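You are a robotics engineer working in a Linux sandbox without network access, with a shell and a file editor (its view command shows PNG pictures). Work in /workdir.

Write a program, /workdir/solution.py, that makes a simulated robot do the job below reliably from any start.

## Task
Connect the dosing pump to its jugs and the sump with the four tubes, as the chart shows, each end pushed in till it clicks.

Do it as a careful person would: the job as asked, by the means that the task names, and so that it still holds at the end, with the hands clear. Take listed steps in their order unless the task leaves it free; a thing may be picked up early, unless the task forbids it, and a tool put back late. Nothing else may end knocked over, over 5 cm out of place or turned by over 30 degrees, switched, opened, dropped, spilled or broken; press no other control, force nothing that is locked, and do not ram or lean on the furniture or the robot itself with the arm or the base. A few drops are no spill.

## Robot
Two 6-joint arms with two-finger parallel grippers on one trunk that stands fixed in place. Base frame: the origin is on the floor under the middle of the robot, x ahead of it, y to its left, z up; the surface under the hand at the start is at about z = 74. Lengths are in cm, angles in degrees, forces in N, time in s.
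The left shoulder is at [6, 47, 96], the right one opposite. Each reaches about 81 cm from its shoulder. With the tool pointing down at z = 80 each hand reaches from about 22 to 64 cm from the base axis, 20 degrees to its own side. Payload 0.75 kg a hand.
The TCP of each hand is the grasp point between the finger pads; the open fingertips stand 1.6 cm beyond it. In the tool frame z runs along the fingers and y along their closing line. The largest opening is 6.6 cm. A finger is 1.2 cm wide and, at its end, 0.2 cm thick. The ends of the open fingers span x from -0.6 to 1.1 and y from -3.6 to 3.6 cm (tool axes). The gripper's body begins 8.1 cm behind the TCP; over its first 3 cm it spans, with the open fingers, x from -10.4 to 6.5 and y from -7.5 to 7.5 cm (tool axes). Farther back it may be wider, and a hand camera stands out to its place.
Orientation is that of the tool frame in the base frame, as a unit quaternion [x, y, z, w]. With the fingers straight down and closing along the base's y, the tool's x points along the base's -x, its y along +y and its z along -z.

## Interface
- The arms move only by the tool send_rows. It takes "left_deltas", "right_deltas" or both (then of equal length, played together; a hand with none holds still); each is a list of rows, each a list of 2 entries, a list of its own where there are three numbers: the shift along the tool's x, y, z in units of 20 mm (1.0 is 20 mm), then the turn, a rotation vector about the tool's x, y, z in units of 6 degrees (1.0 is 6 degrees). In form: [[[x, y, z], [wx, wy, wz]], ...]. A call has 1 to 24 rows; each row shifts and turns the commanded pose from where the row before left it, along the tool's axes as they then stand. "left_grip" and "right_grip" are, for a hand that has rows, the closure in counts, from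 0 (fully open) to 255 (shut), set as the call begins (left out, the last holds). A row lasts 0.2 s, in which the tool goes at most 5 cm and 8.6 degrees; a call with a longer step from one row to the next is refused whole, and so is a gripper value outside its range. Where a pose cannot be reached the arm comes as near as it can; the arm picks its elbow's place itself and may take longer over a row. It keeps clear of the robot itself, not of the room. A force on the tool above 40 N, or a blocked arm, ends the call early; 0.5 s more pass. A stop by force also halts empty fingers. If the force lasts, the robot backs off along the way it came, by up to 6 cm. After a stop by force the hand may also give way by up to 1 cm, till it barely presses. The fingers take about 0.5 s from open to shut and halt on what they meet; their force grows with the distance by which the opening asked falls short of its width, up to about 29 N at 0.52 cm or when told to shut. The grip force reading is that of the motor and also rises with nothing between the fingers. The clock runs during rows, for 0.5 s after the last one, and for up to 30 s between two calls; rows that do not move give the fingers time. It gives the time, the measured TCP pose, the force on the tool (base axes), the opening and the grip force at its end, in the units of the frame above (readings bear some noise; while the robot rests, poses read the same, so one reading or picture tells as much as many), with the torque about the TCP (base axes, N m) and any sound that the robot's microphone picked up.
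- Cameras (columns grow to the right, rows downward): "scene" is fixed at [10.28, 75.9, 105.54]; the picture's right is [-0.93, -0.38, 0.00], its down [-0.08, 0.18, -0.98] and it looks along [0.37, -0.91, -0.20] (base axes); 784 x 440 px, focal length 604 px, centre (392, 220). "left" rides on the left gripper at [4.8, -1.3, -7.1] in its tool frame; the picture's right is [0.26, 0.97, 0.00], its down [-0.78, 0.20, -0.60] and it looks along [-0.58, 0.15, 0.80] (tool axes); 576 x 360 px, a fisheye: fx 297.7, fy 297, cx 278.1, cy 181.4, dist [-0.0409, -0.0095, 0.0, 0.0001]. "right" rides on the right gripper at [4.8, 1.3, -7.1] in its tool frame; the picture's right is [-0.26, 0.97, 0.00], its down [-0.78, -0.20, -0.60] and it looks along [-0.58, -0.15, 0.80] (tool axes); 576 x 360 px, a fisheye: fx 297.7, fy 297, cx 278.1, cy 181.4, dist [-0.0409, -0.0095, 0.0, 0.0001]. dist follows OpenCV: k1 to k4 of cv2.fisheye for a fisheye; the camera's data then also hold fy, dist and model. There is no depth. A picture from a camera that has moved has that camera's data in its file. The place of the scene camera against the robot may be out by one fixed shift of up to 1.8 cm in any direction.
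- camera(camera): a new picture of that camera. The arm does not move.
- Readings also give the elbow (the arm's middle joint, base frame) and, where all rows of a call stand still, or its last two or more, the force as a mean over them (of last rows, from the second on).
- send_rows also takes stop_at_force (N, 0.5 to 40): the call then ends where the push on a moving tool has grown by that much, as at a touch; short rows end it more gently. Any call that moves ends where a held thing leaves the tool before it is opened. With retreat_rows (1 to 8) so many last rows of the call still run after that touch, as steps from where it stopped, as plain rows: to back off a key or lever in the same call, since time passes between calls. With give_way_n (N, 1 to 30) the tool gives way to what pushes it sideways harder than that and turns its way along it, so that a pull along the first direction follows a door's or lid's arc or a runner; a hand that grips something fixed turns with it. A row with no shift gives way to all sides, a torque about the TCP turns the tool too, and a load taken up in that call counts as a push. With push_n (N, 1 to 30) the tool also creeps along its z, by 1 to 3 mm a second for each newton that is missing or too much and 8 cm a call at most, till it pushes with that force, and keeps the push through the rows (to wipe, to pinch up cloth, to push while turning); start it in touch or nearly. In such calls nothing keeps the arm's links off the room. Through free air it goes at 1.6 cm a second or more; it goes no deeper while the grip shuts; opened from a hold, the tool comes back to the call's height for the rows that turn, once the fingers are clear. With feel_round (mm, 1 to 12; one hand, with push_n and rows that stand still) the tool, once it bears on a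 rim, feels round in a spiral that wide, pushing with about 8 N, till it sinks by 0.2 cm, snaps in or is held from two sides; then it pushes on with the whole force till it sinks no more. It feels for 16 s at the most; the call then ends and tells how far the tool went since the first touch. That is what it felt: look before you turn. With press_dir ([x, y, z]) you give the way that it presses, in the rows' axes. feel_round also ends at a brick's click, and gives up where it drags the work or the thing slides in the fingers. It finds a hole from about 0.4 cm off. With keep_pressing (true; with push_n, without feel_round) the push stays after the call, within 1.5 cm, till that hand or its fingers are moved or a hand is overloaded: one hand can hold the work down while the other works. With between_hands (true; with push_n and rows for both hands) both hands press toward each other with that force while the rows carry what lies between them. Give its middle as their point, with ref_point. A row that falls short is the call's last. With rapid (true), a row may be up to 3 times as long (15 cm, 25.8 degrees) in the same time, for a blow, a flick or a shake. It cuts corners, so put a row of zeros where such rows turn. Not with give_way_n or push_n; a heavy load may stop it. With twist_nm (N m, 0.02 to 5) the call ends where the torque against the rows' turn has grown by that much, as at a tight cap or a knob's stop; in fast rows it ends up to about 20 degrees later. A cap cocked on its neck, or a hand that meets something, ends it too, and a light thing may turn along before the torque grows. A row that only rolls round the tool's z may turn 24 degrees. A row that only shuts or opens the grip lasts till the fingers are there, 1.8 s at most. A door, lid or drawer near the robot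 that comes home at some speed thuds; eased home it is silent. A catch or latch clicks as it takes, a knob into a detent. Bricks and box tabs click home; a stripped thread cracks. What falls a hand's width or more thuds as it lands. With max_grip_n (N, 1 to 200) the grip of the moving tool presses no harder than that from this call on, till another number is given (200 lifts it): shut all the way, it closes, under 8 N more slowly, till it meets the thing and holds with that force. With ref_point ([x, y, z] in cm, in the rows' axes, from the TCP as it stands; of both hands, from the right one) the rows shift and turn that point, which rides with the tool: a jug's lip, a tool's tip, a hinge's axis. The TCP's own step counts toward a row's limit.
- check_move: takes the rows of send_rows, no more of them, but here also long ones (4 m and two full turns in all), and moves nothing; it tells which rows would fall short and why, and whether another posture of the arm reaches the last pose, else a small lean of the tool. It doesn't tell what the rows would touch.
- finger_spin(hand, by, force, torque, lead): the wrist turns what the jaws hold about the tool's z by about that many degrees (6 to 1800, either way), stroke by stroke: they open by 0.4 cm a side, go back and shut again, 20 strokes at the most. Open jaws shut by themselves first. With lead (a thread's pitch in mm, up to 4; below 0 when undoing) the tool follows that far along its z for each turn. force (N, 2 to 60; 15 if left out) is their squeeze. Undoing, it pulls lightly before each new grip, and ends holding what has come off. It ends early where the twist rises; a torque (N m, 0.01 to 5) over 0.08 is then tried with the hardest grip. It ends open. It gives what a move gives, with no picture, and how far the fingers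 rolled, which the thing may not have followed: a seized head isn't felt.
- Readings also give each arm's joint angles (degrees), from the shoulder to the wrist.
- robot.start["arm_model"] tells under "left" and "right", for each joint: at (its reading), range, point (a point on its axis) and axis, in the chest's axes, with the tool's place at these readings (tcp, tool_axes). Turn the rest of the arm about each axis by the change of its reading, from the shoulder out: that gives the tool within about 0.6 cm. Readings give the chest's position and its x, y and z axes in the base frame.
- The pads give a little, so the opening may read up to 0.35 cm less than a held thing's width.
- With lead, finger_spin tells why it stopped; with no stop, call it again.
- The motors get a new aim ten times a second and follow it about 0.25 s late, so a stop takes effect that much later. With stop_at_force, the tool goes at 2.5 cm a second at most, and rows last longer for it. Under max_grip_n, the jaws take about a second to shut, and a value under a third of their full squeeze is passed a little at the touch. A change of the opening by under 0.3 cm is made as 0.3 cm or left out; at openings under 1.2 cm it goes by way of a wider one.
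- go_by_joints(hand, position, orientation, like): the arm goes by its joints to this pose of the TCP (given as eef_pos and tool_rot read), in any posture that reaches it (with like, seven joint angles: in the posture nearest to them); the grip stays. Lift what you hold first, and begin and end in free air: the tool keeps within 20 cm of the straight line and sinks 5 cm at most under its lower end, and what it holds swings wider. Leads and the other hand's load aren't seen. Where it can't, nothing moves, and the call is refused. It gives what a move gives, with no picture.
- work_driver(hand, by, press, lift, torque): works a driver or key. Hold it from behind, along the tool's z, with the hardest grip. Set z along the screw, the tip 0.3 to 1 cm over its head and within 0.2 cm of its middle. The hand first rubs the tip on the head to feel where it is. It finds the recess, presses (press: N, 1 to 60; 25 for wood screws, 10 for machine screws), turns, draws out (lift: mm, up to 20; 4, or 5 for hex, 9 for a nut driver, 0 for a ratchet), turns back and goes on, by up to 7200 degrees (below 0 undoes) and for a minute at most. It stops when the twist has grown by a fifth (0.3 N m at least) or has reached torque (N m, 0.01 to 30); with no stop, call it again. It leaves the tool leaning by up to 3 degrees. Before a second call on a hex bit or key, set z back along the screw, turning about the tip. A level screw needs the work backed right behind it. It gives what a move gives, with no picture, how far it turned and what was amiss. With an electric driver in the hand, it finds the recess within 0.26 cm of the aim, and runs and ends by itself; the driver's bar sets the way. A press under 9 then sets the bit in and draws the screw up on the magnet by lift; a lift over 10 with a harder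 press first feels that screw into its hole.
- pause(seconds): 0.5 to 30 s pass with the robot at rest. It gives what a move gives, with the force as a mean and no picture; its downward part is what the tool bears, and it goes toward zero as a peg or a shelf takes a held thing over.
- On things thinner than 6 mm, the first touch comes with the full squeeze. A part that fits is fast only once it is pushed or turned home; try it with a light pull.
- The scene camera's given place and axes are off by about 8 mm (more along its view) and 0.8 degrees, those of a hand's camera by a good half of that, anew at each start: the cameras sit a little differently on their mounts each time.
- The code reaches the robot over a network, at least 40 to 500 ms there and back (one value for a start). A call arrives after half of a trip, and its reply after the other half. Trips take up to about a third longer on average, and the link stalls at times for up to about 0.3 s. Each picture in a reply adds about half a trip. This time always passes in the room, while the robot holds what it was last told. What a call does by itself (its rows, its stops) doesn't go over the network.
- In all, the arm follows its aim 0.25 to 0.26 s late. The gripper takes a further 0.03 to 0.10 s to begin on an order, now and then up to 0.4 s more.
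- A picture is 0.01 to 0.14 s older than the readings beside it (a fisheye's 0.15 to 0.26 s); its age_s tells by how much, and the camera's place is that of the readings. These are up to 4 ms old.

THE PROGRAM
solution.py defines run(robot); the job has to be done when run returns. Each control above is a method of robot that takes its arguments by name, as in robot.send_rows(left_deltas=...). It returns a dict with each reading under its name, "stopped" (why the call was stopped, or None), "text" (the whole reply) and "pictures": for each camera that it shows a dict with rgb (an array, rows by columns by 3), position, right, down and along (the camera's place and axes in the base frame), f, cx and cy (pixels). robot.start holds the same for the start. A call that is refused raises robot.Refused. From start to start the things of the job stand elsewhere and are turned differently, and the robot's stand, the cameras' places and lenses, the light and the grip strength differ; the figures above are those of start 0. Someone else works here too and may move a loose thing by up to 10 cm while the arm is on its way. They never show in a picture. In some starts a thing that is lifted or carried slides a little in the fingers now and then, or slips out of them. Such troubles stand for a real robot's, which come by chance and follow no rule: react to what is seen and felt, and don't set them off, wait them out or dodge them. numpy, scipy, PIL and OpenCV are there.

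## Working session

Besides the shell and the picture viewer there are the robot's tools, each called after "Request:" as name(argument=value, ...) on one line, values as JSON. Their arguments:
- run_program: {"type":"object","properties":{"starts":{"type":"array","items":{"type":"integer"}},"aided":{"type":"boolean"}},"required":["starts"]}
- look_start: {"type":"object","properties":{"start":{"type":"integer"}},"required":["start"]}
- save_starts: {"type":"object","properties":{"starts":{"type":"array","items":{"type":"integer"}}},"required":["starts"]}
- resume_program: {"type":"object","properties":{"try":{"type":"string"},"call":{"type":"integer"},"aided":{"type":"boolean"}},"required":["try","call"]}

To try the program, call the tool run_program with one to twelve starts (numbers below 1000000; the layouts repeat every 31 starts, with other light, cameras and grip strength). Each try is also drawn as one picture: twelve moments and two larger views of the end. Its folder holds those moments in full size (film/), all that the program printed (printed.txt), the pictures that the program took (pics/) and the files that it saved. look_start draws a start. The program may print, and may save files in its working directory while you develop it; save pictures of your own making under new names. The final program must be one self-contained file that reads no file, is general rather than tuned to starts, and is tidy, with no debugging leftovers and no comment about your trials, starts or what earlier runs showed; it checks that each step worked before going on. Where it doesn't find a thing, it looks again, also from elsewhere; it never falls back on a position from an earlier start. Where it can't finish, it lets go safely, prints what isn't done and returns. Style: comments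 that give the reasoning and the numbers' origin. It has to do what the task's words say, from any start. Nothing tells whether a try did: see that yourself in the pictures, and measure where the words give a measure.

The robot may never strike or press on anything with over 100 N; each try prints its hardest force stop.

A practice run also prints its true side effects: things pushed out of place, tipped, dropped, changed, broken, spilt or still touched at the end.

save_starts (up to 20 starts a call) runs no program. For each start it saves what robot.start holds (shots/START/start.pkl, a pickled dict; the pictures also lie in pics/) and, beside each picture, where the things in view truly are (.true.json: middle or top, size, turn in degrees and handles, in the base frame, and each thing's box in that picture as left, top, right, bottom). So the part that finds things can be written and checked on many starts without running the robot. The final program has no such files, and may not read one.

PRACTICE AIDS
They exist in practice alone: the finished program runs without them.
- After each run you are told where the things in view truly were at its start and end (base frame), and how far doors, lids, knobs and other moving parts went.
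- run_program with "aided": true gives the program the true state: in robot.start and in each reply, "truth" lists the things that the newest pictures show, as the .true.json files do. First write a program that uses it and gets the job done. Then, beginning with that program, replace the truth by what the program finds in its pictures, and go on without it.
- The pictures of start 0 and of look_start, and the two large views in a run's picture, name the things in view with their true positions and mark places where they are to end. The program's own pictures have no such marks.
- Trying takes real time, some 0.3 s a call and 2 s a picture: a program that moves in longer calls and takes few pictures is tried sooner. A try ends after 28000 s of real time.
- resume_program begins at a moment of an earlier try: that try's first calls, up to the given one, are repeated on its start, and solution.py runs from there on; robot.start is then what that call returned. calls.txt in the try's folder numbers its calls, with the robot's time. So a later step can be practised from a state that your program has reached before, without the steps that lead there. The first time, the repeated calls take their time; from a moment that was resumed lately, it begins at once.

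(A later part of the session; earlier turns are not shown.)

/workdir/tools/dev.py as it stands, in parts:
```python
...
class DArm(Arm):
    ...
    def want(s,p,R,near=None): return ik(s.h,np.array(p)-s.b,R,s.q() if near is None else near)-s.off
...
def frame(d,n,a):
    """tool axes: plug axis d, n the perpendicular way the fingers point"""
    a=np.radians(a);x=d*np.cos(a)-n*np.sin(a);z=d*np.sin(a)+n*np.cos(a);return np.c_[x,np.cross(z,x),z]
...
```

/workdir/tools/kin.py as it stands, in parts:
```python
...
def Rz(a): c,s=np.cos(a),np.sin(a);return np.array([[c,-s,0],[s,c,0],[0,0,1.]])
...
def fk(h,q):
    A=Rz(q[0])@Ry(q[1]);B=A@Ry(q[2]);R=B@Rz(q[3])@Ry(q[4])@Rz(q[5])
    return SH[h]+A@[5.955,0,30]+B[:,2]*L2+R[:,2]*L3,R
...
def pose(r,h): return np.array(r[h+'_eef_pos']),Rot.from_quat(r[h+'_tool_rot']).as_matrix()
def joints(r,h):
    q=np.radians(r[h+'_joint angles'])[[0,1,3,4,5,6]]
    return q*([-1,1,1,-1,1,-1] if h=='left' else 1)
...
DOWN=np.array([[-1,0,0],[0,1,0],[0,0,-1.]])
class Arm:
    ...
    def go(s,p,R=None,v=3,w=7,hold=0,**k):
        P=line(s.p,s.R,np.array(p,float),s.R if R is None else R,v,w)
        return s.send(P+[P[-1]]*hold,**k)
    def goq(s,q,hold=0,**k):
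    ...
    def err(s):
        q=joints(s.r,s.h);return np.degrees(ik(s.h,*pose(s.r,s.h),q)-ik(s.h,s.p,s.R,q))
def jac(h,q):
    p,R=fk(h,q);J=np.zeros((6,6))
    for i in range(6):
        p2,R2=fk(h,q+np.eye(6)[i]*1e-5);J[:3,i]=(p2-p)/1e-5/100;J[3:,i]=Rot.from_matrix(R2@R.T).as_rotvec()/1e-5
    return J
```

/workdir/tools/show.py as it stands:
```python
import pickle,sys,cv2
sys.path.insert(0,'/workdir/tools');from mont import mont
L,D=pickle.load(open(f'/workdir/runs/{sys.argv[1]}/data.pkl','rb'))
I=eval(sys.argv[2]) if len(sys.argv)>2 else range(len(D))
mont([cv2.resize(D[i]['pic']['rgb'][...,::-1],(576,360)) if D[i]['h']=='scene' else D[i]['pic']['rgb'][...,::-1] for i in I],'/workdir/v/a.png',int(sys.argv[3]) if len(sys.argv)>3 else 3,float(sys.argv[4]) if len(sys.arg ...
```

View /workdir/start0/pics/000_scene.png

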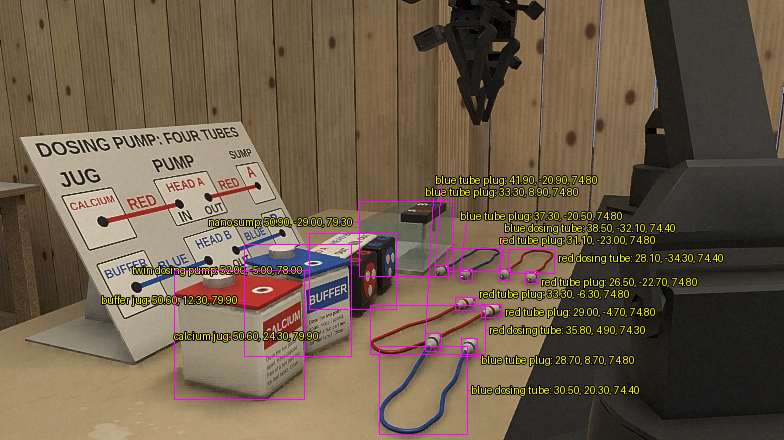

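```bash
cd /workdir; cat runs/009_start0/solution.py; cat runs/009_start0/printed.txt | cut -c1-260 | head -70; python3 tools/show.py 009_start0 "range(0,15)" 4 0.7
```

```text
import sys,pickle;sys.path.insert(0,'/workdir/tools')
from dev import *
def run(robot):
    L,R=DArm(robot,'left',0),DArm(robot,'right',0)
    T=robot.start['truth'];P=ports(T)
    R.go([25,-35,100],Rz(np.pi/2)@Ry(-.6)@DOWN,grip=0)
    A=L;a=35
    c=np.array([29,-4.7,74.75]);d=unit(c-[29.7,-2.9,74.75]);gp=c-.15*d;dn=np.array([0,0,-1.])
    Rp=frame(d,dn,a);p=gp-Rp@GP
    q=A.want(p+[0,0,8],Rp,np.radians([-60,30,60,0,60,-150]));print(np.degrees(q))
    A.goq(q,grip=130)
    A.to(p+[0,0,2.5],Rp);A.fine(p+[0,0,2.5],Rp)
    A.to(p+[0,0,.2],Rp,v=1);A.fine(p,Rp)
    r=A.go(A.p,grip=255,hold=3)
    def rep(tag):
        A.r=robot.pause(seconds=1)
        T=A.shot(tag,'scene');print(tag,[(c,t) for c,t,y in plugs(T,'red') if c[1]>-20],[t['corners'] for t in T if t['name']=='red dosing tube'][0])
    A.to(p+[0,0,12],Rp);rep('lift12')
    A.to(p+[0,10,30],Rp);rep('lift30')
    n=Rz(-1.57)@[1,0,0];Ri=frame(dn,n,a)
    A.to([33,12,108],Ri);rep('vert')
    A.to([33,12,96],Ri);rep('vert96')
    A.to([33,16,88],Ri);rep('vert88')
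    port=P['cal'];n=Rz(-1.3)@[1,0,0];Ri=frame(dn,n,a);pi=port+[0,0,2.25]-Ri@GP
    A.to(pi+[-8,0,2],Ri);rep('near')
    A.to(pi+[0,0,1.5],Ri,v=2);rep('over')
    A.to(pi+[0,0,.5],Ri,v=2);A.fine(pi+[0,0,.5],Ri);A.shot();print(np.degrees(A.q()))
    for k in range(16):
        A.go(A.p+[0,0,-.25],hold=1);print(k,A.true()[0]-pi,np.degrees(Rot.from_matrix(A.true()[1]@Ri.T).as_rotvec()),A.err(),short(A.r,'left'))
        if k%4==3: print(port,[(c,t) for c,t,y in plugs(A.shot(),'red') if c[2]>80])
        if 'click' in A.r['text']: break
    A.p,A.R=pose(A.r,'left')
    A.r=robot.go_by_joints(hand='left',position=list(A.p),orientation=A.r['left_tool_rot']);print(short(A.r,'left'))
    r=A.go(A.p,grip=150,hold=3);rep('open')
    A.go(A.p-n*5+[0,0,2]);A.shot()
    A.go(A.p-n*8+[0,0,6]);rep('end')
    save()
[-54.44  37.39  85.39 -46.13  43.6  -99.71]
 fine 0 [-0.04 -0.08  0.02] [-0.19 -0.09 -0.24]
 fine 3 [-0.07  0.08 -0.04] [ 0.13  0.06 -0.39]
lift12 [(array([29. , -4.5, 86.8]), 90), (array([33.6, -7.3, 74.9]), 84)] [[36.6, 11.3, 76.4], [33.9, 12.2, 78.5], [29.7, -2.8, 86.8], [34.0, -5.5, 75.1]]
lift30 [(array([ 28.5,   6.1, 104.2]), 90), (array([38.9, 16. , 76. ]), 21)] [[38.3, 16.3, 77.7], [30.1, 23.0, 91.7], [28.9, 22.0, 94.4], [29.2, 7.8, 104.2]]
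vert [(array([ 32.6,  11.8, 107.7]), 1), (array([37.8,  3.7, 79.4]), 6)] [[40.3, 10.4, 96.7], [40.0, 11.1, 99.7], [32.6, 11.8, 109.6], [37.9, 3.9, 81.2]]
vert96 [(array([32.7, 11.4, 95. ]), 1), (array([36.4,  1.9, 76. ]), 20)] [[46.7, 7.3, 92.7], [32.8, 11.4, 96.9], [37.1, 2.0, 77.7], [46.3, 4.7, 90.4]]
vert88 [(array([32.6, 15.2, 87.3]), 1), (array([33.9,  0.8, 75.4]), 53)] [[47.3, 9.2, 85.0], [46.4, 12.8, 86.5], [32.6, 15.2, 89.2], [35.1, 1.7, 76.5]]
near [(array([38.9, 24.3, 88.5]), 1), (array([34.2,  3.1, 75.5]), 49)] [[48.5, 14.5, 87.2], [38.9, 24.3, 90.4], [35.2, 4.1, 76.7], [47.5, 10.3, 85.7]]
over [(array([47.2, 24.2, 87.9]), 1), (array([36.1,  6.4, 75.4]), 49)] [[53.5, 12.3, 87.3], [47.2, 24.2, 90.4], [37.4, 6.9, 76.7], [51.1, 8.2, 85.7]]
 fine 3 [ 0.   -0.01 -0.11] [-0.13  0.47  0.1 ]
[ -7.7   22.41 115.52 -83.16  48.58 122.46]
0 [ 0.07 -0.03  0.46] [-0.22  0.4   0.27] [-0.55  0.88  0.32 -0.54  0.83 -0.31]  F=[-1.6, 1.5, -3.1] w=1.39 stop=None
1 [ 0.17 -0.06  0.55] [-0.34 -0.19  0.19] [-0.54  0.49  0.22 -0.56  0.83 -0.16]  F=[-2.5, 0.4, 0.2] w=1.39 stop=None
2 [ 0.29 -0.08  0.63] [-0.5  -0.7   0.22] [-0.5   0.16  0.25 -0.84  0.9   0.11]  F=[-2.4, -0.2, 1.7] w=1.39 stop=None
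3 [ 0.34 -0.1   0.52] [-0.52 -0.85  0.17] [-0.51  0.07  0.07 -0.55  0.89 -0.11]  F=[-2.5, 0.4, 1.8] w=1.39 stop=None
[47.6  24.35 84.5 ] [(array([47.7, 24.3, 86.9]), 1)]
4 [ 0.38 -0.03  0.32] [-0.45 -0.94  0.13] [-0.41  0.   -0.03 -0.26  0.89 -0.24]  F=[-2.4, 0.4, 2.1] w=1.39 stop=None
5 [ 0.41 -0.05  0.2 ] [-0.57 -1.09  0.17] [-0.43 -0.11  0.02 -0.55  0.88 -0.12]  F=[-3.4, 0.6, 5.0] w=1.39 stop=None
6 [ 0.4  -0.05  0.18] [-0.94 -1.25 -0.07] [-0.25 -0.24 -0.06 -0.47  1.4  -0.01]  F=[-5.2, 2.1, 8.1] w=1.39 stop=None
7 [ 0.39 -0.03  0.15] [-1.09 -1.31 -0.2 ] [-0.15 -0.49 -0.15 -0.16  1.66 -0.29]  F=[-7.1, 4.2, 10.3] w=1.39 stop=None
[47.6  24.35 84.5 ] [(array([47.8, 24.4, 86.6]), 1)]
8 [ 0.42 -0.03  0.11] [-1.35 -1.36 -0.1 ] [-0.12 -0.75 -0.12 -0.28  1.85 -0.37]  F=[-9.5, 4.6, 13.9] w=1.39 stop=None
9 [ 0.45 -0.09  0.13] [-1.72 -1.41 -0.01] [-0.13 -0.96 -0.09 -0.49  2.03 -0.57]  F=[-11.1, 6.1, 15.1] w=1.39 stop=None
10 [ 0.48 -0.35  0.03] [-2.17 -1.52  0.07] [-0.38 -1.02 -0.12 -1.12  2.03 -0.41]  F=[-8.9, 2.6, 16.4] w=1.39 stop=None
11 [ 0.53 -0.54 -0.06] [-2.43 -1.78 -0.04] [-0.58 -1.04 -0.24 -1.34  2.15 -0.27]  F=[-9.4, 1.7, 14.9] w=1.39 stop=None
[47.6  24.35 84.5 ] [(array([47.9, 23.9, 86.6]), 13)]
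12 [ 0.49 -0.74 -0.43] [-2.32 -1.72 -0.21] [-0.87 -0.88 -0.36 -1.37  1.98 -0.31]  F=[-7.3, 1.1, 14.1] w=1.33 stop=None
13 [ 0.52 -0.76 -0.47] [-2.37 -1.91 -0.2 ] [-0.91 -1.19 -0.33 -1.29  1.94 -0.46]  F=[-9.0, 2.0, 16.3] w=1.33 stop=None
14 [ 0.52 -0.81 -0.54] [-2.57 -2.07 -0.35] [-0.93 -1.33 -0.35 -1.34  2.12 -0.41]  F=[-8.8, 2.4, 16.5] w=1.31 stop=None
15 [ 0.56 -0.95 -0.62] [-2.72 -2.2  -0.29] [-1.06 -1.47 -0.41 -1.46  2.1  -0.54]  F=[-7.9, 0.4, 17.9] w=1.31 stop=None
[47.6  24.35 84.5 ] [(array([47.9, 23.4, 86.2]), 32)]
 F=[-0.8, 0.4, 7.7] w=1.31 stop=None
open [(array([47.5, 22.4, 85.4]), 89), (array([39.2,  8.4, 75.1]), 70)] [[58.2, 8.7, 84.2], [47.0, 20.6, 85.4], [41.0, 8.4, 75.7], [56.9, 6.2, 81.9]]
end [(array([47.5, 22.4, 85.4]), 89), (array([39.2,  8.4, 75.1]), 70)] [[58.2, 8.7, 84.2], [47.0, 20.6, 85.4], [41.0, 8.4, 75.7], [56.9, 6.2, 81.9]]
```

View /workdir/v/a.png

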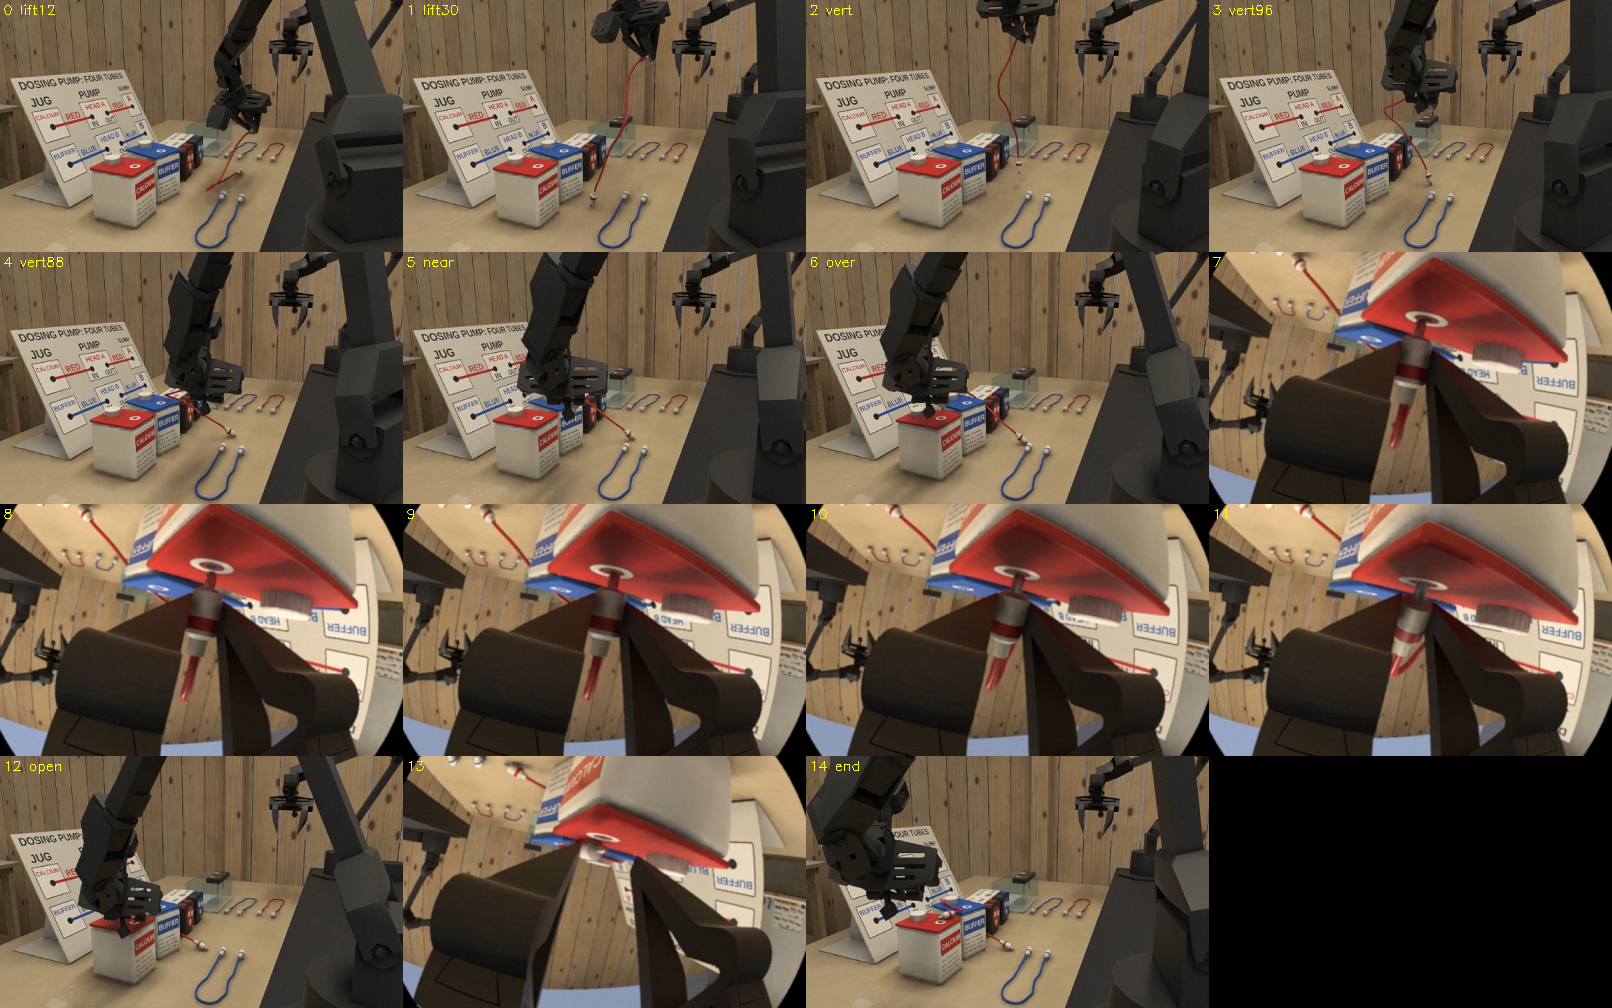

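```bash
cd /workdir; cat > solution.py <<'EOF'
import sys,pickle;sys.path.insert(0,'/workdir/tools')
from dev import *
def qfit(r,h):
    q=joints(r,h);p,R=pose(r,h);p0,R0=fk(h,q);J=jac(h,q);J[:3]*=100
    e=np.r_[p-p0,Rot.from_matrix(R@R0.T).as_rotvec()];W=np.r_[[1/.005]*3,[1/.0007]*3]
    A=np.r_[J*W[:,None],np.eye(6)/.0005];return q+np.linalg.lstsq(A,np.r_[e*W,np.zeros(6)],rcond=None)[0]
def run(robot):
    L,R=DArm(robot,'left',0),DArm(robot,'right',0)
    R.go([30,-40,108],DOWN)
    A=L;dn=np.array([0,0,-1.]);out=[]
    Ri=frame(dn,Rz(-1.2)@[1,0,0],38);p=np.array([47,24,95.])
    q0=A.want(p,Ri);A.goq(q0,grip=190)
    seq=[0]+list(np.arange(1,17)*.1)+[1.6]*3+list(1.6-np.arange(1,25)*.1)+[-.8]*3+[.5,.7,.9,-.5,-.7,-.9,1,1.4,1.8,2.2,2.6,3]
    for k,a in enumerate(seq):
        c=q0+np.radians(a);A.go(*fk('left',c),hold=1)
        q=qfit(A.r,'left');out.append((c,q,A.r['clock']))
        print(k,'%.1f'%a,np.degrees(q-q0),np.degrees(c-q),A.r['left_wrist_force'])
    pickle.dump(out,open('o.pkl','wb'))
EOF
```

```text
(no output)
```

Request:
run_program(starts=[0])

```text
start 0: the program ran to its end; ended at 66 s after 62 calls; force stops 0; side effects: none; picture: runs/011_start0/film.png
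truly, at the start (base frame, cm): red dosing tube middle [35.8, 4.9, 74.3]; red tube plug middle [29.0, -4.7, 74.8], turned -19.0 degrees; red tube plug middle [33.3, -6.3, 74.8], turned 158.0 degrees; blue dosing tube middle [30.5, 20.3, 74.4]; blue tube plug middle [28.7, 8.7, 74.8], turned -179.0 degrees; blue tube plug middle [33.3, 8.9, 74.8], turned 6.0 degrees; red dosing tube middle [28.1, -34.3, 74.4]; red tube plug middle [26.5, -22.7, 74.8], turned -2.0 degrees; red tube plug middle [31.1, -23.0, 74.8], turned 175.0 degrees; blue dosing tube middle [38.5, -32.1, 74.4]; blue tube plug middle [37.3, -20.5, 74.8], turned 173.0 degrees; blue tube plug middle [41.9, -20.9, 74.8], turned -2.0 degrees; nano sump middle [50.9, -29.0, 79.3], turned -88.0 degrees; twin dosing pump middle [52.0, -5.0, 78.0], turned -85.0 degrees; buffer jug middle [50.6, 12.3, 79.9], turned -107.0 degrees; calcium jug middle [50.6, 24.3, 79.9], turned -91.0 degrees
truly, at the end (base frame, cm): red dosing tube middle [35.8, 4.9, 74.3]; red tube plug middle [29.0, -4.7, 74.8], turned -19.0 degrees; red tube plug middle [33.3, -6.3, 74.8], turned 158.0 degrees; blue dosing tube middle [30.5, 20.3, 74.4]; blue tube plug middle [28.7, 8.7, 74.8], turned -179.0 degrees; blue tube plug middle [33.3, 8.9, 74.8], turned 6.0 degrees; red dosing tube middle [28.1, -34.3, 74.4]; red tube plug middle [26.5, -22.7, 74.8], turned -2.0 degrees; red tube plug middle [31.1, -23.0, 74.8], turned 175.0 degrees; blue dosing tube middle [38.5, -32.1, 74.4]; blue tube plug middle [37.3, -20.5, 74.8], turned 173.0 degrees; blue tube plug middle [41.9, -20.9, 74.8], turned -2.0 degrees; calcium jug middle [50.6, 24.3, 79.9], turned -91.0 degrees; buffer jug middle [50.6, 12.3, 79.9], turned -107.0 degrees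; tubing chart middle [73.5, 5.6, 87.3], turned -91.0 degrees; twin dosing pump middle [52.0, -5.0, 78.0], turned -85.0 degrees
 -0.4, -3.6]
34 0.1 [ 0.27  0.8   0.78 -1.05 -0.13  0.35] [-0.17 -0.7  -0.68  1.15  0.23 -0.25] [2.1, -0.7, -2.9]
35 0.0 [ 0.21  0.77  0.77 -1.06 -0.15  0.32] [-0.21 -0.77 -0.77  1.06  0.15 -0.32] [0.6, 0.8, -4.8]
36 -0.1 [ 0.05  0.61  0.72 -0.82 -0.13 -0.05] [-0.15 -0.71 -0.82  0.72  0.03 -0.05] [0.1, 0.7, -5.3]
37 -0.2 [ 0.06  0.6   0.37 -0.92 -0.91 -0.04] [-0.26 -0.8  -0.57  0.72  0.71 -0.16] [-1.0, -0.4, -3.2]
38 -0.3 [ 0.06  0.61  0.24 -0.94 -0.9  -0.05] [-0.36 -0.91 -0.54  0.64  0.6  -0.25] [-0.5, 1.1, -4.6]
39 -0.4 [-0.04  0.51  0.13 -0.76 -0.89 -0.45] [-0.36 -0.91 -0.53  0.36  0.49  0.05] [0.4, 0.7, -5.5]
40 -0.5 [-0.21  0.37  0.13 -1.28 -0.73 -0.36] [-0.29 -0.87 -0.63  0.78  0.23 -0.14] [0.9, 0.7, -3.7]
41 -0.6 [-0.26  0.29 -0.06 -1.46 -1.4  -0.35] [-0.34 -0.89 -0.54  0.86  0.8  -0.25] [-0.2, 0.0, -2.2]
42 -0.7 [-0.36  0.24 -0.14 -1.42 -1.15 -0.35] [-0.34 -0.94 -0.56  0.72  0.45 -0.35] [0.4, 0.8, -4.5]
43 -0.8 [-0.5   0.19 -0.29 -1.25 -1.11 -0.63] [-0.3  -0.99 -0.51  0.45  0.31 -0.17] [0.8, 1.3, -4.1]
44 -0.8 [-0.5   0.16 -0.29 -1.26 -1.1  -0.64] [-0.3  -0.96 -0.51  0.46  0.3  -0.16] [0.7, 0.3, -4.5]
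45 -0.8 [-0.49  0.14 -0.31 -1.23 -1.11 -0.64] [-0.31 -0.94 -0.49  0.43  0.31 -0.16] [-0.1, 0.3, -4.9]
46 -0.8 [-0.5   0.13 -0.34 -1.25 -1.09 -0.65] [-0.3  -0.93 -0.46  0.45  0.29 -0.15] [0.0, 1.2, -3.8]
47 0.5 [ 0.46  0.48  0.03 -0.3  -0.42  0.32] [0.04 0.02 0.47 0.8  0.92 0.18] [1.5, -1.7, 2.4]
48 0.7 [ 0.53  0.51  0.73 -0.35  0.27  1.15] [ 0.17  0.19 -0.03  1.05  0.43 -0.45] [1.6, 0.0, 2.7]
49 0.9 [ 0.54  0.59  0.87 -0.13  0.56  1.35] [ 0.36  0.31  0.03  1.03  0.34 -0.45] [0.5, -0.4, 0.9]
50 -0.5 [-0.23  0.44  0.16 -1.33 -1.07 -0.12] [-0.27 -0.94 -0.66  0.83  0.57 -0.38] [0.8, -0.2, -2.7]
51 -0.7 [-0.43  0.26 -0.04 -1.36 -1.03 -0.45] [-0.27 -0.96 -0.66  0.66  0.33 -0.25] [-0.5, -0.2, -4.3]
52 -0.9 [-0.59 -0.   -0.18 -1.47 -1.14 -0.68] [-0.31 -0.9  -0.72  0.57  0.24 -0.22] [-1.4, 0.3, -4.4]
53 1.0 [ 0.96  0.62  0.99 -0.14  0.2   1.45] [ 0.04  0.38  0.01  1.14  0.8  -0.45] [1.6, -0.6, 2.6]
54 1.4 [1.27 1.12 1.42 0.26 0.71 1.86] [ 0.13  0.28 -0.02  1.14  0.69 -0.46] [1.2, -0.1, 3.1]
55 1.8 [1.63 1.6  1.65 0.73 1.19 2.04] [ 0.17  0.2   0.15  1.07  0.61 -0.24] [1.7, -0.7, 2.7]
56 2.2 [1.95 1.9  2.16 1.06 1.69 2.35] [ 0.25  0.3   0.04  1.14  0.51 -0.15] [1.4, -0.6, 2.2]
57 2.6 [2.3  2.62 2.19 1.63 1.77 2.66] [ 0.3  -0.02  0.41  0.97  0.83 -0.06] [0.6, -1.2, 3.2]
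58 3.0 [2.65 2.91 2.7  1.95 2.28 3.04] [ 0.35  0.09  0.3   1.05  0.72 -0.04] [1.6, -0.1, 2.7]
```

```bash
cd /workdir; python3 -c "import matplotlib" ; head -36 runs/011_start0/printed.txt | cut -c1-130
```

```text
0 0.0 [-0.33  0.89 -0.13 -1.13 -0.13  0.34] [ 0.33 -0.89  0.13  1.13  0.13 -0.34] [5.8, -3.1, -2.2]
1 0.1 [-0.14  0.84  0.09 -1.13 -0.21  0.43] [ 0.24 -0.74  0.01  1.23  0.31 -0.33] [5.7, -2.3, -1.0]
2 0.2 [-0.02  0.82  0.11 -0.35 -0.35  0.35] [ 0.22 -0.62  0.09  0.55  0.55 -0.15] [2.5, -1.0, -0.4]
3 0.3 [ 0.07  0.82  0.23 -0.85 -0.21  0.74] [ 0.23 -0.52  0.07  1.15  0.51 -0.44] [5.1, -1.8, -0.1]
4 0.4 [ 0.24  0.82  0.34 -0.73 -0.04  0.87] [ 0.16 -0.42  0.06  1.13  0.44 -0.47] [3.3, -1.8, -0.2]
5 0.5 [ 0.28  0.82  0.36 -0.74 -0.05  0.95] [ 0.22 -0.32  0.14  1.24  0.55 -0.45] [3.2, -0.6, 1.0]
6 0.6 [ 0.47  0.84  0.55 -0.85 -0.04  1.34] [ 0.13 -0.24  0.05  1.45  0.64 -0.74] [2.4, -1.0, 1.4]
7 0.7 [ 0.53  0.85  0.59 -0.14 -0.03  1.44] [ 0.17 -0.15  0.11  0.84  0.73 -0.74] [3.0, -1.2, 0.9]
8 0.8 [ 0.71  0.83  0.67 -0.35  0.06  1.45] [ 0.09 -0.03  0.13  1.15  0.74 -0.65] [1.8, -1.1, 1.6]
9 0.9 [ 0.92  0.86  0.93 -0.56  0.09  1.85] [-0.02  0.04 -0.03  1.46  0.81 -0.95] [0.9, -0.1, 2.4]
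10 1.0 [ 0.94  0.84  1.01 -0.16  0.38  1.85] [ 0.06  0.16 -0.01  1.16  0.62 -0.85] [1.4, 0.2, 1.3]
11 1.1 [ 1.    0.89  1.19 -0.23  0.37  1.86] [ 0.1   0.21 -0.09  1.33  0.73 -0.76] [1.3, -0.4, 2.7]
12 1.2 [1.   0.92 1.27 0.06 0.75 1.86] [ 0.2   0.28 -0.07  1.14  0.45 -0.66] [1.8, -0.8, 1.6]
13 1.3 [1.13 1.12 1.29 0.08 0.75 1.86] [ 0.17  0.18  0.01  1.22  0.55 -0.56] [1.9, -1.1, 3.0]
14 1.4 [1.21 1.36 1.32 0.52 0.79 2.04] [ 0.19  0.04  0.08  0.88  0.61 -0.64] [-1.5, -0.6, 1.3]
15 1.5 [1.33 1.54 1.32 0.45 0.78 2.15] [ 0.17 -0.04  0.18  1.05  0.72 -0.65] [1.2, -0.6, 3.6]
16 1.6 [1.51 1.5  1.57 0.24 0.85 2.54] [ 0.09  0.1   0.03  1.36  0.75 -0.94] [1.4, -1.0, 3.3]
17 1.6 [1.51 1.5  1.61 0.24 0.86 2.54] [ 0.09  0.1  -0.01  1.36  0.74 -0.94] [0.8, 0.1, 3.4]
18 1.6 [1.52 1.51 1.62 0.24 0.88 2.53] [ 0.08  0.09 -0.02  1.36  0.72 -0.93] [1.2, -1.0, 2.7]
19 1.6 [1.53 1.55 1.63 0.24 0.89 2.54] [ 0.07  0.05 -0.03  1.36  0.71 -0.94] [0.2, -0.9, 1.5]
20 1.5 [1.55 1.57 1.66 0.16 1.01 2.57] [-0.05 -0.07 -0.16  1.34  0.49 -1.07] [-0.9, -0.2, 1.3]
21 1.4 [1.54 1.56 1.69 0.16 1.07 2.57] [-0.14 -0.16 -0.29  1.24  0.33 -1.17] [0.2, -0.6, 0.0]
22 1.3 [1.54 1.58 1.67 0.06 0.98 2.55] [-0.24 -0.28 -0.37  1.24  0.32 -1.25] [0.8, 0.1, 0.3]
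23 1.2 [1.52 1.55 1.69 0.07 0.87 2.16] [-0.32 -0.35 -0.49  1.13  0.33 -0.96] [-0.9, 0.4, -0.6]
24 1.1 [1.51 1.56 1.65 0.26 0.85 1.86] [-0.41 -0.46 -0.55  0.84  0.25 -0.76] [0.3, -0.4, -3.4]
25 1.0 [1.44 1.52 1.67 0.16 0.36 1.75] [-0.44 -0.52 -0.67  0.84  0.64 -0.75] [-1.5, 1.1, -0.7]
26 0.9 [1.41 1.51 1.64 0.13 0.32 1.75] [-0.51 -0.61 -0.74  0.77  0.58 -0.85] [-1.7, 0.4, -3.7]
27 0.8 [1.15 1.48 1.56 0.16 0.37 1.47] [-0.35 -0.68 -0.76  0.64  0.43 -0.67] [0.9, 0.9, -3.9]
28 0.7 [ 1.05  1.5   1.47 -0.46  0.28  1.44] [-0.35 -0.8  -0.77  1.16  0.42 -0.74] [0.4, 0.0, -1.9]
29 0.6 [ 1.03  1.39  1.45 -0.46  0.27  1.45] [-0.43 -0.79 -0.85  1.06  0.33 -0.85] [0.7, 0.0, -4.2]
30 0.5 [ 0.95  1.4   1.05 -0.03 -0.13  1.06] [-0.45 -0.9  -0.55  0.53  0.63 -0.56] [-0.7, 0.4, -2.9]
31 0.4 [ 0.81  1.36  1.01 -0.76 -0.14  1.06] [-0.41 -0.96 -0.61  1.16  0.54 -0.66] [1.3, 0.0, -3.4]
32 0.3 [ 0.61  1.34  0.83 -0.61 -0.13  0.87] [-0.31 -1.04 -0.53  0.91  0.43 -0.57] [0.2, -0.1, -4.0]
33 0.2 [ 0.46  1.01  0.83 -0.54 -0.12  0.65] [-0.26 -0.81 -0.63  0.74  0.32 -0.45] [1.7, -0.4, -3.6]
34 0.1 [ 0.27  0.8   0.78 -1.05 -0.13  0.35] [-0.17 -0.7  -0.68  1.15  0.23 -0.25] [2.1, -0.7, -2.9]
35 0.0 [ 0.21  0.77  0.77 -1.06 -0.15  0.32] [-0.21 -0.77 -0.77  1.06  0.15 -0.32] [0.6, 0.8, -4.8]Traceback (most recent call last):
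  File "<string>", line 1, in <module>
    import matplotlib
ModuleNotFoundError: No module named 'matplotlib'
```

```bash
cd /workdir; cat >> tools/dev.py <<'EOF'
def qfit(r,h):
    q=joints(r,h);p,R=pose(r,h);p0,R0=fk(h,q);J=jac(h,q);J[:3]*=100
    e=np.r_[p-p0,Rot.from_matrix(R@R0.T).as_rotvec()];W=np.r_[[1/.005]*3,[1/.0007]*3]
    A=np.r_[J*W[:,None],np.eye(6)/.0005];return q+np.linalg.lstsq(A,np.r_[e*W,np.zeros(6)],rcond=None)[0]
EOF
cat > solution.py <<'EOF'
import sys,pickle;sys.path.insert(0,'/workdir/tools')
from dev import *
def run(robot):
    L,R=DArm(robot,'left',0),DArm(robot,'right',0)
    R.go([30,-40,108],DOWN)
    A=L;dn=np.array([0,0,-1.]);out=[]
    Ri=frame(dn,Rz(-1.2)@[1,0,0],38);p=np.array([47,24,95.])
    q0=A.want(p,Ri);A.goq(q0,grip=190)
    c=q0.copy()
    for j,st in [(1,.25),(4,.1),(3,.1),(0,.1)]:
        print('joint',j)
        for a in [1]*10+[-1]*10:
            c[j]+=np.radians(st*a);A.go(*fk('left',c),hold=1)
            q=qfit(A.r,'left');print('%.2f'%np.degrees(c-q0)[j],np.degrees(q-q0))
    print('tiny')
    for k in range(8):
        A.go(A.p+[0,0,-.19],v=.008);print(np.array(A.r['left_eef_pos'])-A.p,A.err())
    print('cont')
    for k in range(8):
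        A.go(A.p+[0,0,-1],v=.1);print(np.array(A.r['left_eef_pos'])-A.p,A.err())
    print(A.r['text'])
EOF
```

```text
(no output)
```

Request:
run_program(starts=[0])

```text
start 0: the program ran to its end; ended at 150 s after 99 calls; force stops 0; side effects: dose jug a is still touched; picture: runs/012_start0/film.png
truly, at the start (base frame, cm): red dosing tube middle [35.8, 4.9, 74.3]; red tube plug middle [29.0, -4.7, 74.8], turned -19.0 degrees; red tube plug middle [33.3, -6.3, 74.8], turned 158.0 degrees; blue dosing tube middle [30.5, 20.3, 74.4]; blue tube plug middle [28.7, 8.7, 74.8], turned -179.0 degrees; blue tube plug middle [33.3, 8.9, 74.8], turned 6.0 degrees; red dosing tube middle [28.1, -34.3, 74.4]; red tube plug middle [26.5, -22.7, 74.8], turned -2.0 degrees; red tube plug middle [31.1, -23.0, 74.8], turned 175.0 degrees; blue dosing tube middle [38.5, -32.1, 74.4]; blue tube plug middle [37.3, -20.5, 74.8], turned 173.0 degrees; blue tube plug middle [41.9, -20.9, 74.8], turned -2.0 degrees; nano sump middle [50.9, -29.0, 79.3], turned -88.0 degrees; twin dosing pump middle [52.0, -5.0, 78.0], turned -85.0 degrees; buffer jug middle [50.6, 12.3, 79.9], turned -107.0 degrees; calcium jug middle [50.6, 24.3, 79.9], turned -91.0 degrees
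truly, at the end (base frame, cm): red dosing tube middle [35.8, 4.9, 74.3]; red tube plug middle [29.0, -4.7, 74.8], turned -19.0 degrees; red tube plug middle [33.3, -6.3, 74.8], turned 158.0 degrees; blue dosing tube middle [30.5, 20.3, 74.4]; blue tube plug middle [28.7, 8.7, 74.8], turned -179.0 degrees; blue tube plug middle [33.3, 8.9, 74.8], turned 6.0 degrees; red dosing tube middle [28.1, -34.3, 74.4]; red tube plug middle [26.5, -22.7, 74.8], turned -2.0 degrees; red tube plug middle [31.1, -23.0, 74.8], turned 175.0 degrees; blue dosing tube middle [38.5, -32.1, 74.4]; blue tube plug middle [37.3, -20.5, 74.8], turned 173.0 degrees; blue tube plug middle [41.9, -20.9, 74.8], turned -2.0 degrees; calcium jug middle [50.6, 24.3, 79.9], turned -91.0 degrees; buffer jug middle [50.6, 12.3, 79.9], turned -107.0 degrees; twin dosing pump middle [52.0, -5.0, 78.0], turned -85.0 degrees; tubing chart middle [73.5, 5.6, 87.3], turned -91.0 degrees
 -0.52  0.65]
0.30 [ 0.07  0.26  0.37 -1.05 -0.54  0.65]
0.40 [ 0.2   0.26  0.38 -1.07 -0.62  0.65]
0.50 [ 0.37  0.27  0.34 -1.05 -0.74  0.65]
0.60 [ 0.36  0.26  0.35 -1.14 -0.62  0.66]
0.70 [ 0.5   0.29  0.33 -1.16 -0.64  0.65]
0.80 [ 0.65  0.3   0.28 -0.76 -0.5   0.27]
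0.90 [ 0.64  0.28  0.29 -0.97 -0.41  0.26]
1.00 [ 0.84  0.3   0.28 -0.93 -0.55  0.26]
0.90 [ 0.84  0.31  0.27 -0.93 -0.55  0.26]
0.80 [ 0.85  0.3   0.28 -0.93 -0.42  0.26]
0.70 [ 0.86  0.3   0.3  -1.04 -0.3   0.34]
0.60 [ 0.86  0.24  0.31 -1.06 -0.51  0.35]
0.50 [ 0.86  0.24  0.31 -1.06 -0.51  0.35]
0.40 [ 0.66  0.28  0.32 -1.06 -0.44  0.35]
0.30 [ 0.65  0.27  0.33 -1.07 -0.44  0.34]
0.20 [ 0.57  0.26  0.34 -1.08 -0.5   0.33]
0.10 [ 0.29  0.27  0.34 -1.15 -0.42  0.35]
0.00 [ 0.2   0.23  0.37 -1.16 -0.35  0.33]
tiny
[-0.11 -0.02  0.01] [ 0.15  0.    0.36 -0.95 -0.39  0.24]
[-0.28 -0.02  0.02] [ 0.17 -0.19  0.67 -1.1  -0.55  0.53]
[-0.37  0.01  0.13] [ 0.21 -0.45  0.88 -1.21 -0.61  0.68]
[-0.4  0.1  0.2] [ 0.31 -0.65  1.   -1.13 -0.62  0.79]
[-0.46  0.27  0.21] [ 0.56 -0.82  1.25 -1.16 -0.76  0.92]
[-0.59  0.33  0.27] [ 0.68 -1.01  1.46 -1.14 -1.04  1.08]
[-0.61  0.48  0.24] [ 0.92 -1.02  1.47 -0.84 -1.28  1.07]
[-0.69  0.6   0.32] [ 1.09 -1.27  1.65 -0.69 -1.43  1.02]
cont
[-0.57  0.55  0.46] [ 1.07 -1.23  1.44 -0.76 -1.48  1.05]
[-0.62  0.57  0.38] [ 1.09 -1.19  1.62 -0.88 -1.47  1.3 ]
[-0.52  0.54  0.52] [ 1.07 -1.21  1.33 -0.49 -1.53  0.81]
[-0.49  0.58  0.42] [ 1.07 -1.11  1.41 -0.6  -1.35  0.92]
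[-0.46  0.55  0.42] [ 1.04 -1.04  1.34 -0.54 -1.34  0.85]
[-0.41  0.56  0.35] [ 1.04 -0.89  1.31 -0.61 -1.28  0.85]
[-0.39  0.55  0.28] [ 1.05 -0.71  1.34 -0.92 -1.36  1.31]
[-0.14  0.45  1.03] [ 1.05 -1.42  1.05 -0.84 -1.6   0.63]
clock: 149.8
left_eef_pos: [46.94, 25.17, 87.13]
left_tool_rot: [0.451, 0.758, -0.283, 0.377]
left_wrist_force: [-2.0, 1.1, 8.4]
left_moment: [0.03, -0.02, 0.09]
left_grip_width: 1.68
left_finger_force: 0.0
left_joint angles: [10.6, 21.5, 0.0, 120.1, -89.3, -44.2, 54.5]
left_elbow: [22.3, 44.01, 121.7]
right_eef_pos: [29.88, -40.0, 107.98]
right_tool_rot: [0.002, 1.0, 0.003, 0.002]
right_wrist_force: [-0.4, -0.9, 0.5]
right_moment: [-0.01, -0.03, 0.03]
right_grip_width: 6.6
right_finger_force: 0.2
right_joint angles: [16.2, -21.0, 0.0, 107.5, 0.2, 93.1, 16.4]
right_elbow: [1.0, -48.38, 126.1]
left joints allow a turn about the tool's z of: [230.0, -120.0]
chest position: [0.02, -0.0, 96.0]
chest axes: [[1.0, 0.0, 0.0001], [0.0, 1.0, 0.0001], [-0.0001, -0.0001, 1.0]]
```

```bash
cd /workdir; head -102 runs/012_start0/printed.txt | cut -c1-130; tail -3 runs/012_start0/calls.txt | cut -c1-400
```

```text
joint 1
0.25 [-0.23  0.88 -0.13 -1.05 -0.33  0.35]
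0.50 [-0.07  0.86 -0.1  -0.54 -0.74  0.46]
0.75 [-0.05  0.86 -0.08 -0.67 -0.72  0.45]
1.00 [-0.06  0.88 -0.09 -0.65 -0.41  0.46]
1.25 [-0.04  1.3  -0.07 -0.74 -0.62  0.46]
1.50 [-0.04  1.31 -0.07 -0.74 -0.62  0.46]
1.75 [-0.06  1.5  -0.06 -0.94 -0.5   0.46]
2.00 [-0.06  1.73  0.07 -1.24 -0.43  0.56]
2.25 [-0.06  2.02  0.13 -0.56 -0.48  0.16]
2.50 [-0.03  2.18  0.11 -0.64 -0.54  0.18]
2.25 [-0.03  2.19  0.13 -0.64 -0.53  0.18]
2.00 [-0.03  2.18  0.16 -0.85 -0.54  0.45]
1.75 [-0.02  2.18  0.15 -0.72 -0.61  0.47]
1.50 [-0.07  2.19  0.12 -0.34 -0.64 -0.02]
1.25 [-0.03  2.12  0.15 -0.85 -0.42  0.06]
1.00 [-0.03  2.01  0.17 -0.8  -0.41  0.07]
0.75 [-0.02  1.59  0.17 -1.02 -0.41  0.36]
0.50 [-0.03  1.4   0.17 -0.94 -0.43  0.35]
0.25 [-0.03  1.31  0.14 -1.03 -0.53  0.26]
0.00 [-0.02  1.12  0.12 -0.94 -0.59  0.27]
joint 4
0.10 [-0.02  1.05  0.12 -0.92 -0.59  0.28]
0.20 [-0.05  0.59  0.22 -0.93  0.19  0.26]
0.30 [-0.05  0.58  0.24 -0.92  0.18  0.26]
0.40 [-0.05  0.57  0.26 -0.92  0.18  0.26]
0.50 [-0.06  0.54  0.27 -0.92  0.19  0.25]
0.60 [-0.06  0.53  0.28 -0.92  0.19  0.25]
0.70 [-0.04  0.54  0.28 -0.91  0.12  0.26]
0.80 [-0.04  0.53  0.28 -0.91  0.12  0.26]
0.90 [-0.05  0.51  0.32 -1.02  0.58  0.29]
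1.00 [-0.05  0.5   0.33 -1.02  0.58  0.29]
0.90 [-0.05  0.5   0.35 -1.04  0.57  0.36]
0.80 [-0.06  0.48  0.36 -1.07  0.69  0.34]
0.70 [-0.02  0.49  0.36 -0.84  0.17  0.35]
0.60 [-0.03  0.46  0.38 -0.85  0.19  0.35]
0.50 [-0.03  0.46  0.38 -0.85  0.19  0.35]
0.40 [-0.03  0.44  0.39 -0.84  0.18  0.35]
0.30 [-0.04  0.42  0.36 -0.77  0.22  0.21]
0.20 [-0.03  0.42  0.36 -0.75  0.18  0.24]
0.10 [-0.04  0.41  0.35 -0.95 -0.52  0.45]
0.00 [-0.04  0.41  0.35 -0.95 -0.52  0.45]
joint 3
0.10 [-0.04  0.41  0.33 -0.95 -0.52  0.45]
0.20 [-0.04  0.39  0.36 -1.13 -0.49  0.65]
0.30 [-0.02  0.39  0.35 -1.14 -0.52  0.64]
0.40 [-0.03  0.39  0.35 -0.34 -0.52  0.27]
0.50 [-0.02  0.38  0.33 -0.35 -0.52  0.27]
0.60 [-0.02  0.38  0.32 -0.35 -0.59  0.27]
0.70 [-0.02  0.38  0.3  -0.31 -0.66  0.26]
0.80 [-0.01  0.37  0.3  -0.31 -0.68  0.26]
0.90 [ 0.01  0.38  0.28 -0.42 -0.64  0.76]
1.00 [ 0.01  0.4   0.26  0.28 -0.63  0.48]
0.90 [ 0.01  0.38  0.27  0.29 -0.62  0.48]
0.80 [ 0.01  0.38  0.26  0.28 -0.61  0.47]
0.70 [-0.01  0.37  0.28 -0.44 -0.53  0.67]
0.60 [ 0.    0.35  0.3  -0.43 -0.54  0.67]
0.50 [-0.    0.35  0.32 -0.45 -0.52  0.68]
0.40 [ 0.02  0.34  0.33 -0.66 -0.2   0.74]
0.30 [-0.    0.32  0.36 -0.65 -0.14  0.74]
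0.20 [-0.01  0.31  0.37 -0.63 -0.15  0.67]
0.10 [-0.01  0.31  0.37 -0.63 -0.15  0.67]
0.00 [-0.02  0.31  0.34 -1.05 -0.63  0.65]
joint 0
0.10 [-0.01  0.3   0.35 -1.05 -0.56  0.65]
0.20 [-0.02  0.29  0.35 -1.07 -0.52  0.65]
0.30 [ 0.07  0.26  0.37 -1.05 -0.54  0.65]
0.40 [ 0.2   0.26  0.38 -1.07 -0.62  0.65]
0.50 [ 0.37  0.27  0.34 -1.05 -0.74  0.65]
0.60 [ 0.36  0.26  0.35 -1.14 -0.62  0.66]
0.70 [ 0.5   0.29  0.33 -1.16 -0.64  0.65]
0.80 [ 0.65  0.3   0.28 -0.76 -0.5   0.27]
0.90 [ 0.64  0.28  0.29 -0.97 -0.41  0.26]
1.00 [ 0.84  0.3   0.28 -0.93 -0.55  0.26]
0.90 [ 0.84  0.31  0.27 -0.93 -0.55  0.26]
0.80 [ 0.85  0.3   0.28 -0.93 -0.42  0.26]
0.70 [ 0.86  0.3   0.3  -1.04 -0.3   0.34]
0.60 [ 0.86  0.24  0.31 -1.06 -0.51  0.35]
0.50 [ 0.86  0.24  0.31 -1.06 -0.51  0.35]
0.40 [ 0.66  0.28  0.32 -1.06 -0.44  0.35]
0.30 [ 0.65  0.27  0.33 -1.07 -0.44  0.34]
0.20 [ 0.57  0.26  0.34 -1.08 -0.5   0.33]
0.10 [ 0.29  0.27  0.34 -1.15 -0.42  0.35]
0.00 [ 0.2   0.23  0.37 -1.16 -0.35  0.33]
tiny
[-0.11 -0.02  0.01] [ 0.15  0.    0.36 -0.95 -0.39  0.24]
[-0.28 -0.02  0.02] [ 0.17 -0.19  0.67 -1.1  -0.55  0.53]
[-0.37  0.01  0.13] [ 0.21 -0.45  0.88 -1.21 -0.61  0.68]
[-0.4  0.1  0.2] [ 0.31 -0.65  1.   -1.13 -0.62  0.79]
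[-0.46  0.27  0.21] [ 0.56 -0.82  1.25 -1.16 -0.76  0.92]
[-0.59  0.33  0.27] [ 0.68 -1.01  1.46 -1.14 -1.04  1.08]
[-0.61  0.48  0.24] [ 0.92 -1.02  1.47 -0.84 -1.28  1.07]
[-0.69  0.6   0.32] [ 1.09 -1.27  1.65 -0.69 -1.43  1.02]
cont
[-0.57  0.55  0.46] [ 1.07 -1.23  1.44 -0.76 -1.48  1.05]
[-0.62  0.57  0.38] [ 1.09 -1.19  1.62 -0.88 -1.47  1.3 ]
[-0.52  0.54  0.52] [ 1.07 -1.21  1.33 -0.49 -1.53  0.81]
[-0.49  0.58  0.42] [ 1.07 -1.11  1.41 -0.6  -1.35  0.92]
[-0.46  0.55  0.42] [ 1.04 -1.04  1.34 -0.54 -1.34  0.85]
[-0.41  0.56  0.35] [ 1.04 -0.89  1.31 -0.61 -1.28  0.85]
[-0.39  0.55  0.28] [ 1.05 -0.71  1.34 -0.92 -1.36  1.31]
[-0.14  0.45  1.03] [ 1.05 -1.42  1.05 -0.84 -1.6   0.63]
97 144.6 s send_rows
98 147.2 s send_rows
99 149.8 s send_rows
```

```bash
cd /workdir; cat > solution.py <<'EOF'
import sys,pickle;sys.path.insert(0,'/workdir/tools')
from dev import *
def run(robot):
    L,R=DArm(robot,'left',0),DArm(robot,'right',0)
    R.go([30,-40,108],DOWN)
    A=L;dn=np.array([0,0,-1.]);out=[]
    Ri=frame(dn,Rz(-1.2)@[1,0,0],38);p=np.array([42,24,102.])
    q0=A.want(p,Ri);A.goq(q0,grip=190)
    def S(rows): return robot.send_rows(left_deltas=rows)
    Z=[[0,0,0],[0,0,0]]
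    def norm():
        r=S([[[0,0,-1],[0,0,-1]],[[0,0,-1],[0,0,-1]],Z,[[0,0,1],[0,0,1]],[[0,0,1],[0,0,1]],Z,Z]);return pose(r,'left')
    def d(a,b): return np.r_[a[1].T@(b[0]-a[0]),np.degrees(Rot.from_matrix(a[1].T@b[1]).as_rotvec())]
    a=norm();b=norm();print('rep',d(a,b));a=b
    for u,w in [(.0024,.004),(-.0026,-.007),(.0045,.009),(-.0074,-.012),(.011,.0004)]:
        for k in range(4): S([[[0,0,u],[0,0,w]]]*24)
        b=norm();print(u,w,'expect %.2f %.2f'%(u*192,w*576),d(a,b));a=b
    print('roll')
    for k in range(16):
        r=S([[[0,0,0],[0,0,.1/6*(1 if k<10 else -1)]],Z]);print(k,r['left_joint angles'],r['left_eef_pos'])
    print('gbj')
    for k in range(20):
        c=q0+np.radians([0,0,0,0,.1*min(k,22-k),0]);P,Rm=fk('left',c)
        r=robot.go_by_joints(hand='left',position=list(map(float,P)),orientation=list(map(float,Rot.from_matrix(Rm).as_quat())))
        print(k,np.degrees(qfit(r,'left')-q0),np.array(r['left_eef_pos'])-P,r['clock'])
    print(r['text'][-600:])
EOF
```

```text
(no output)
```

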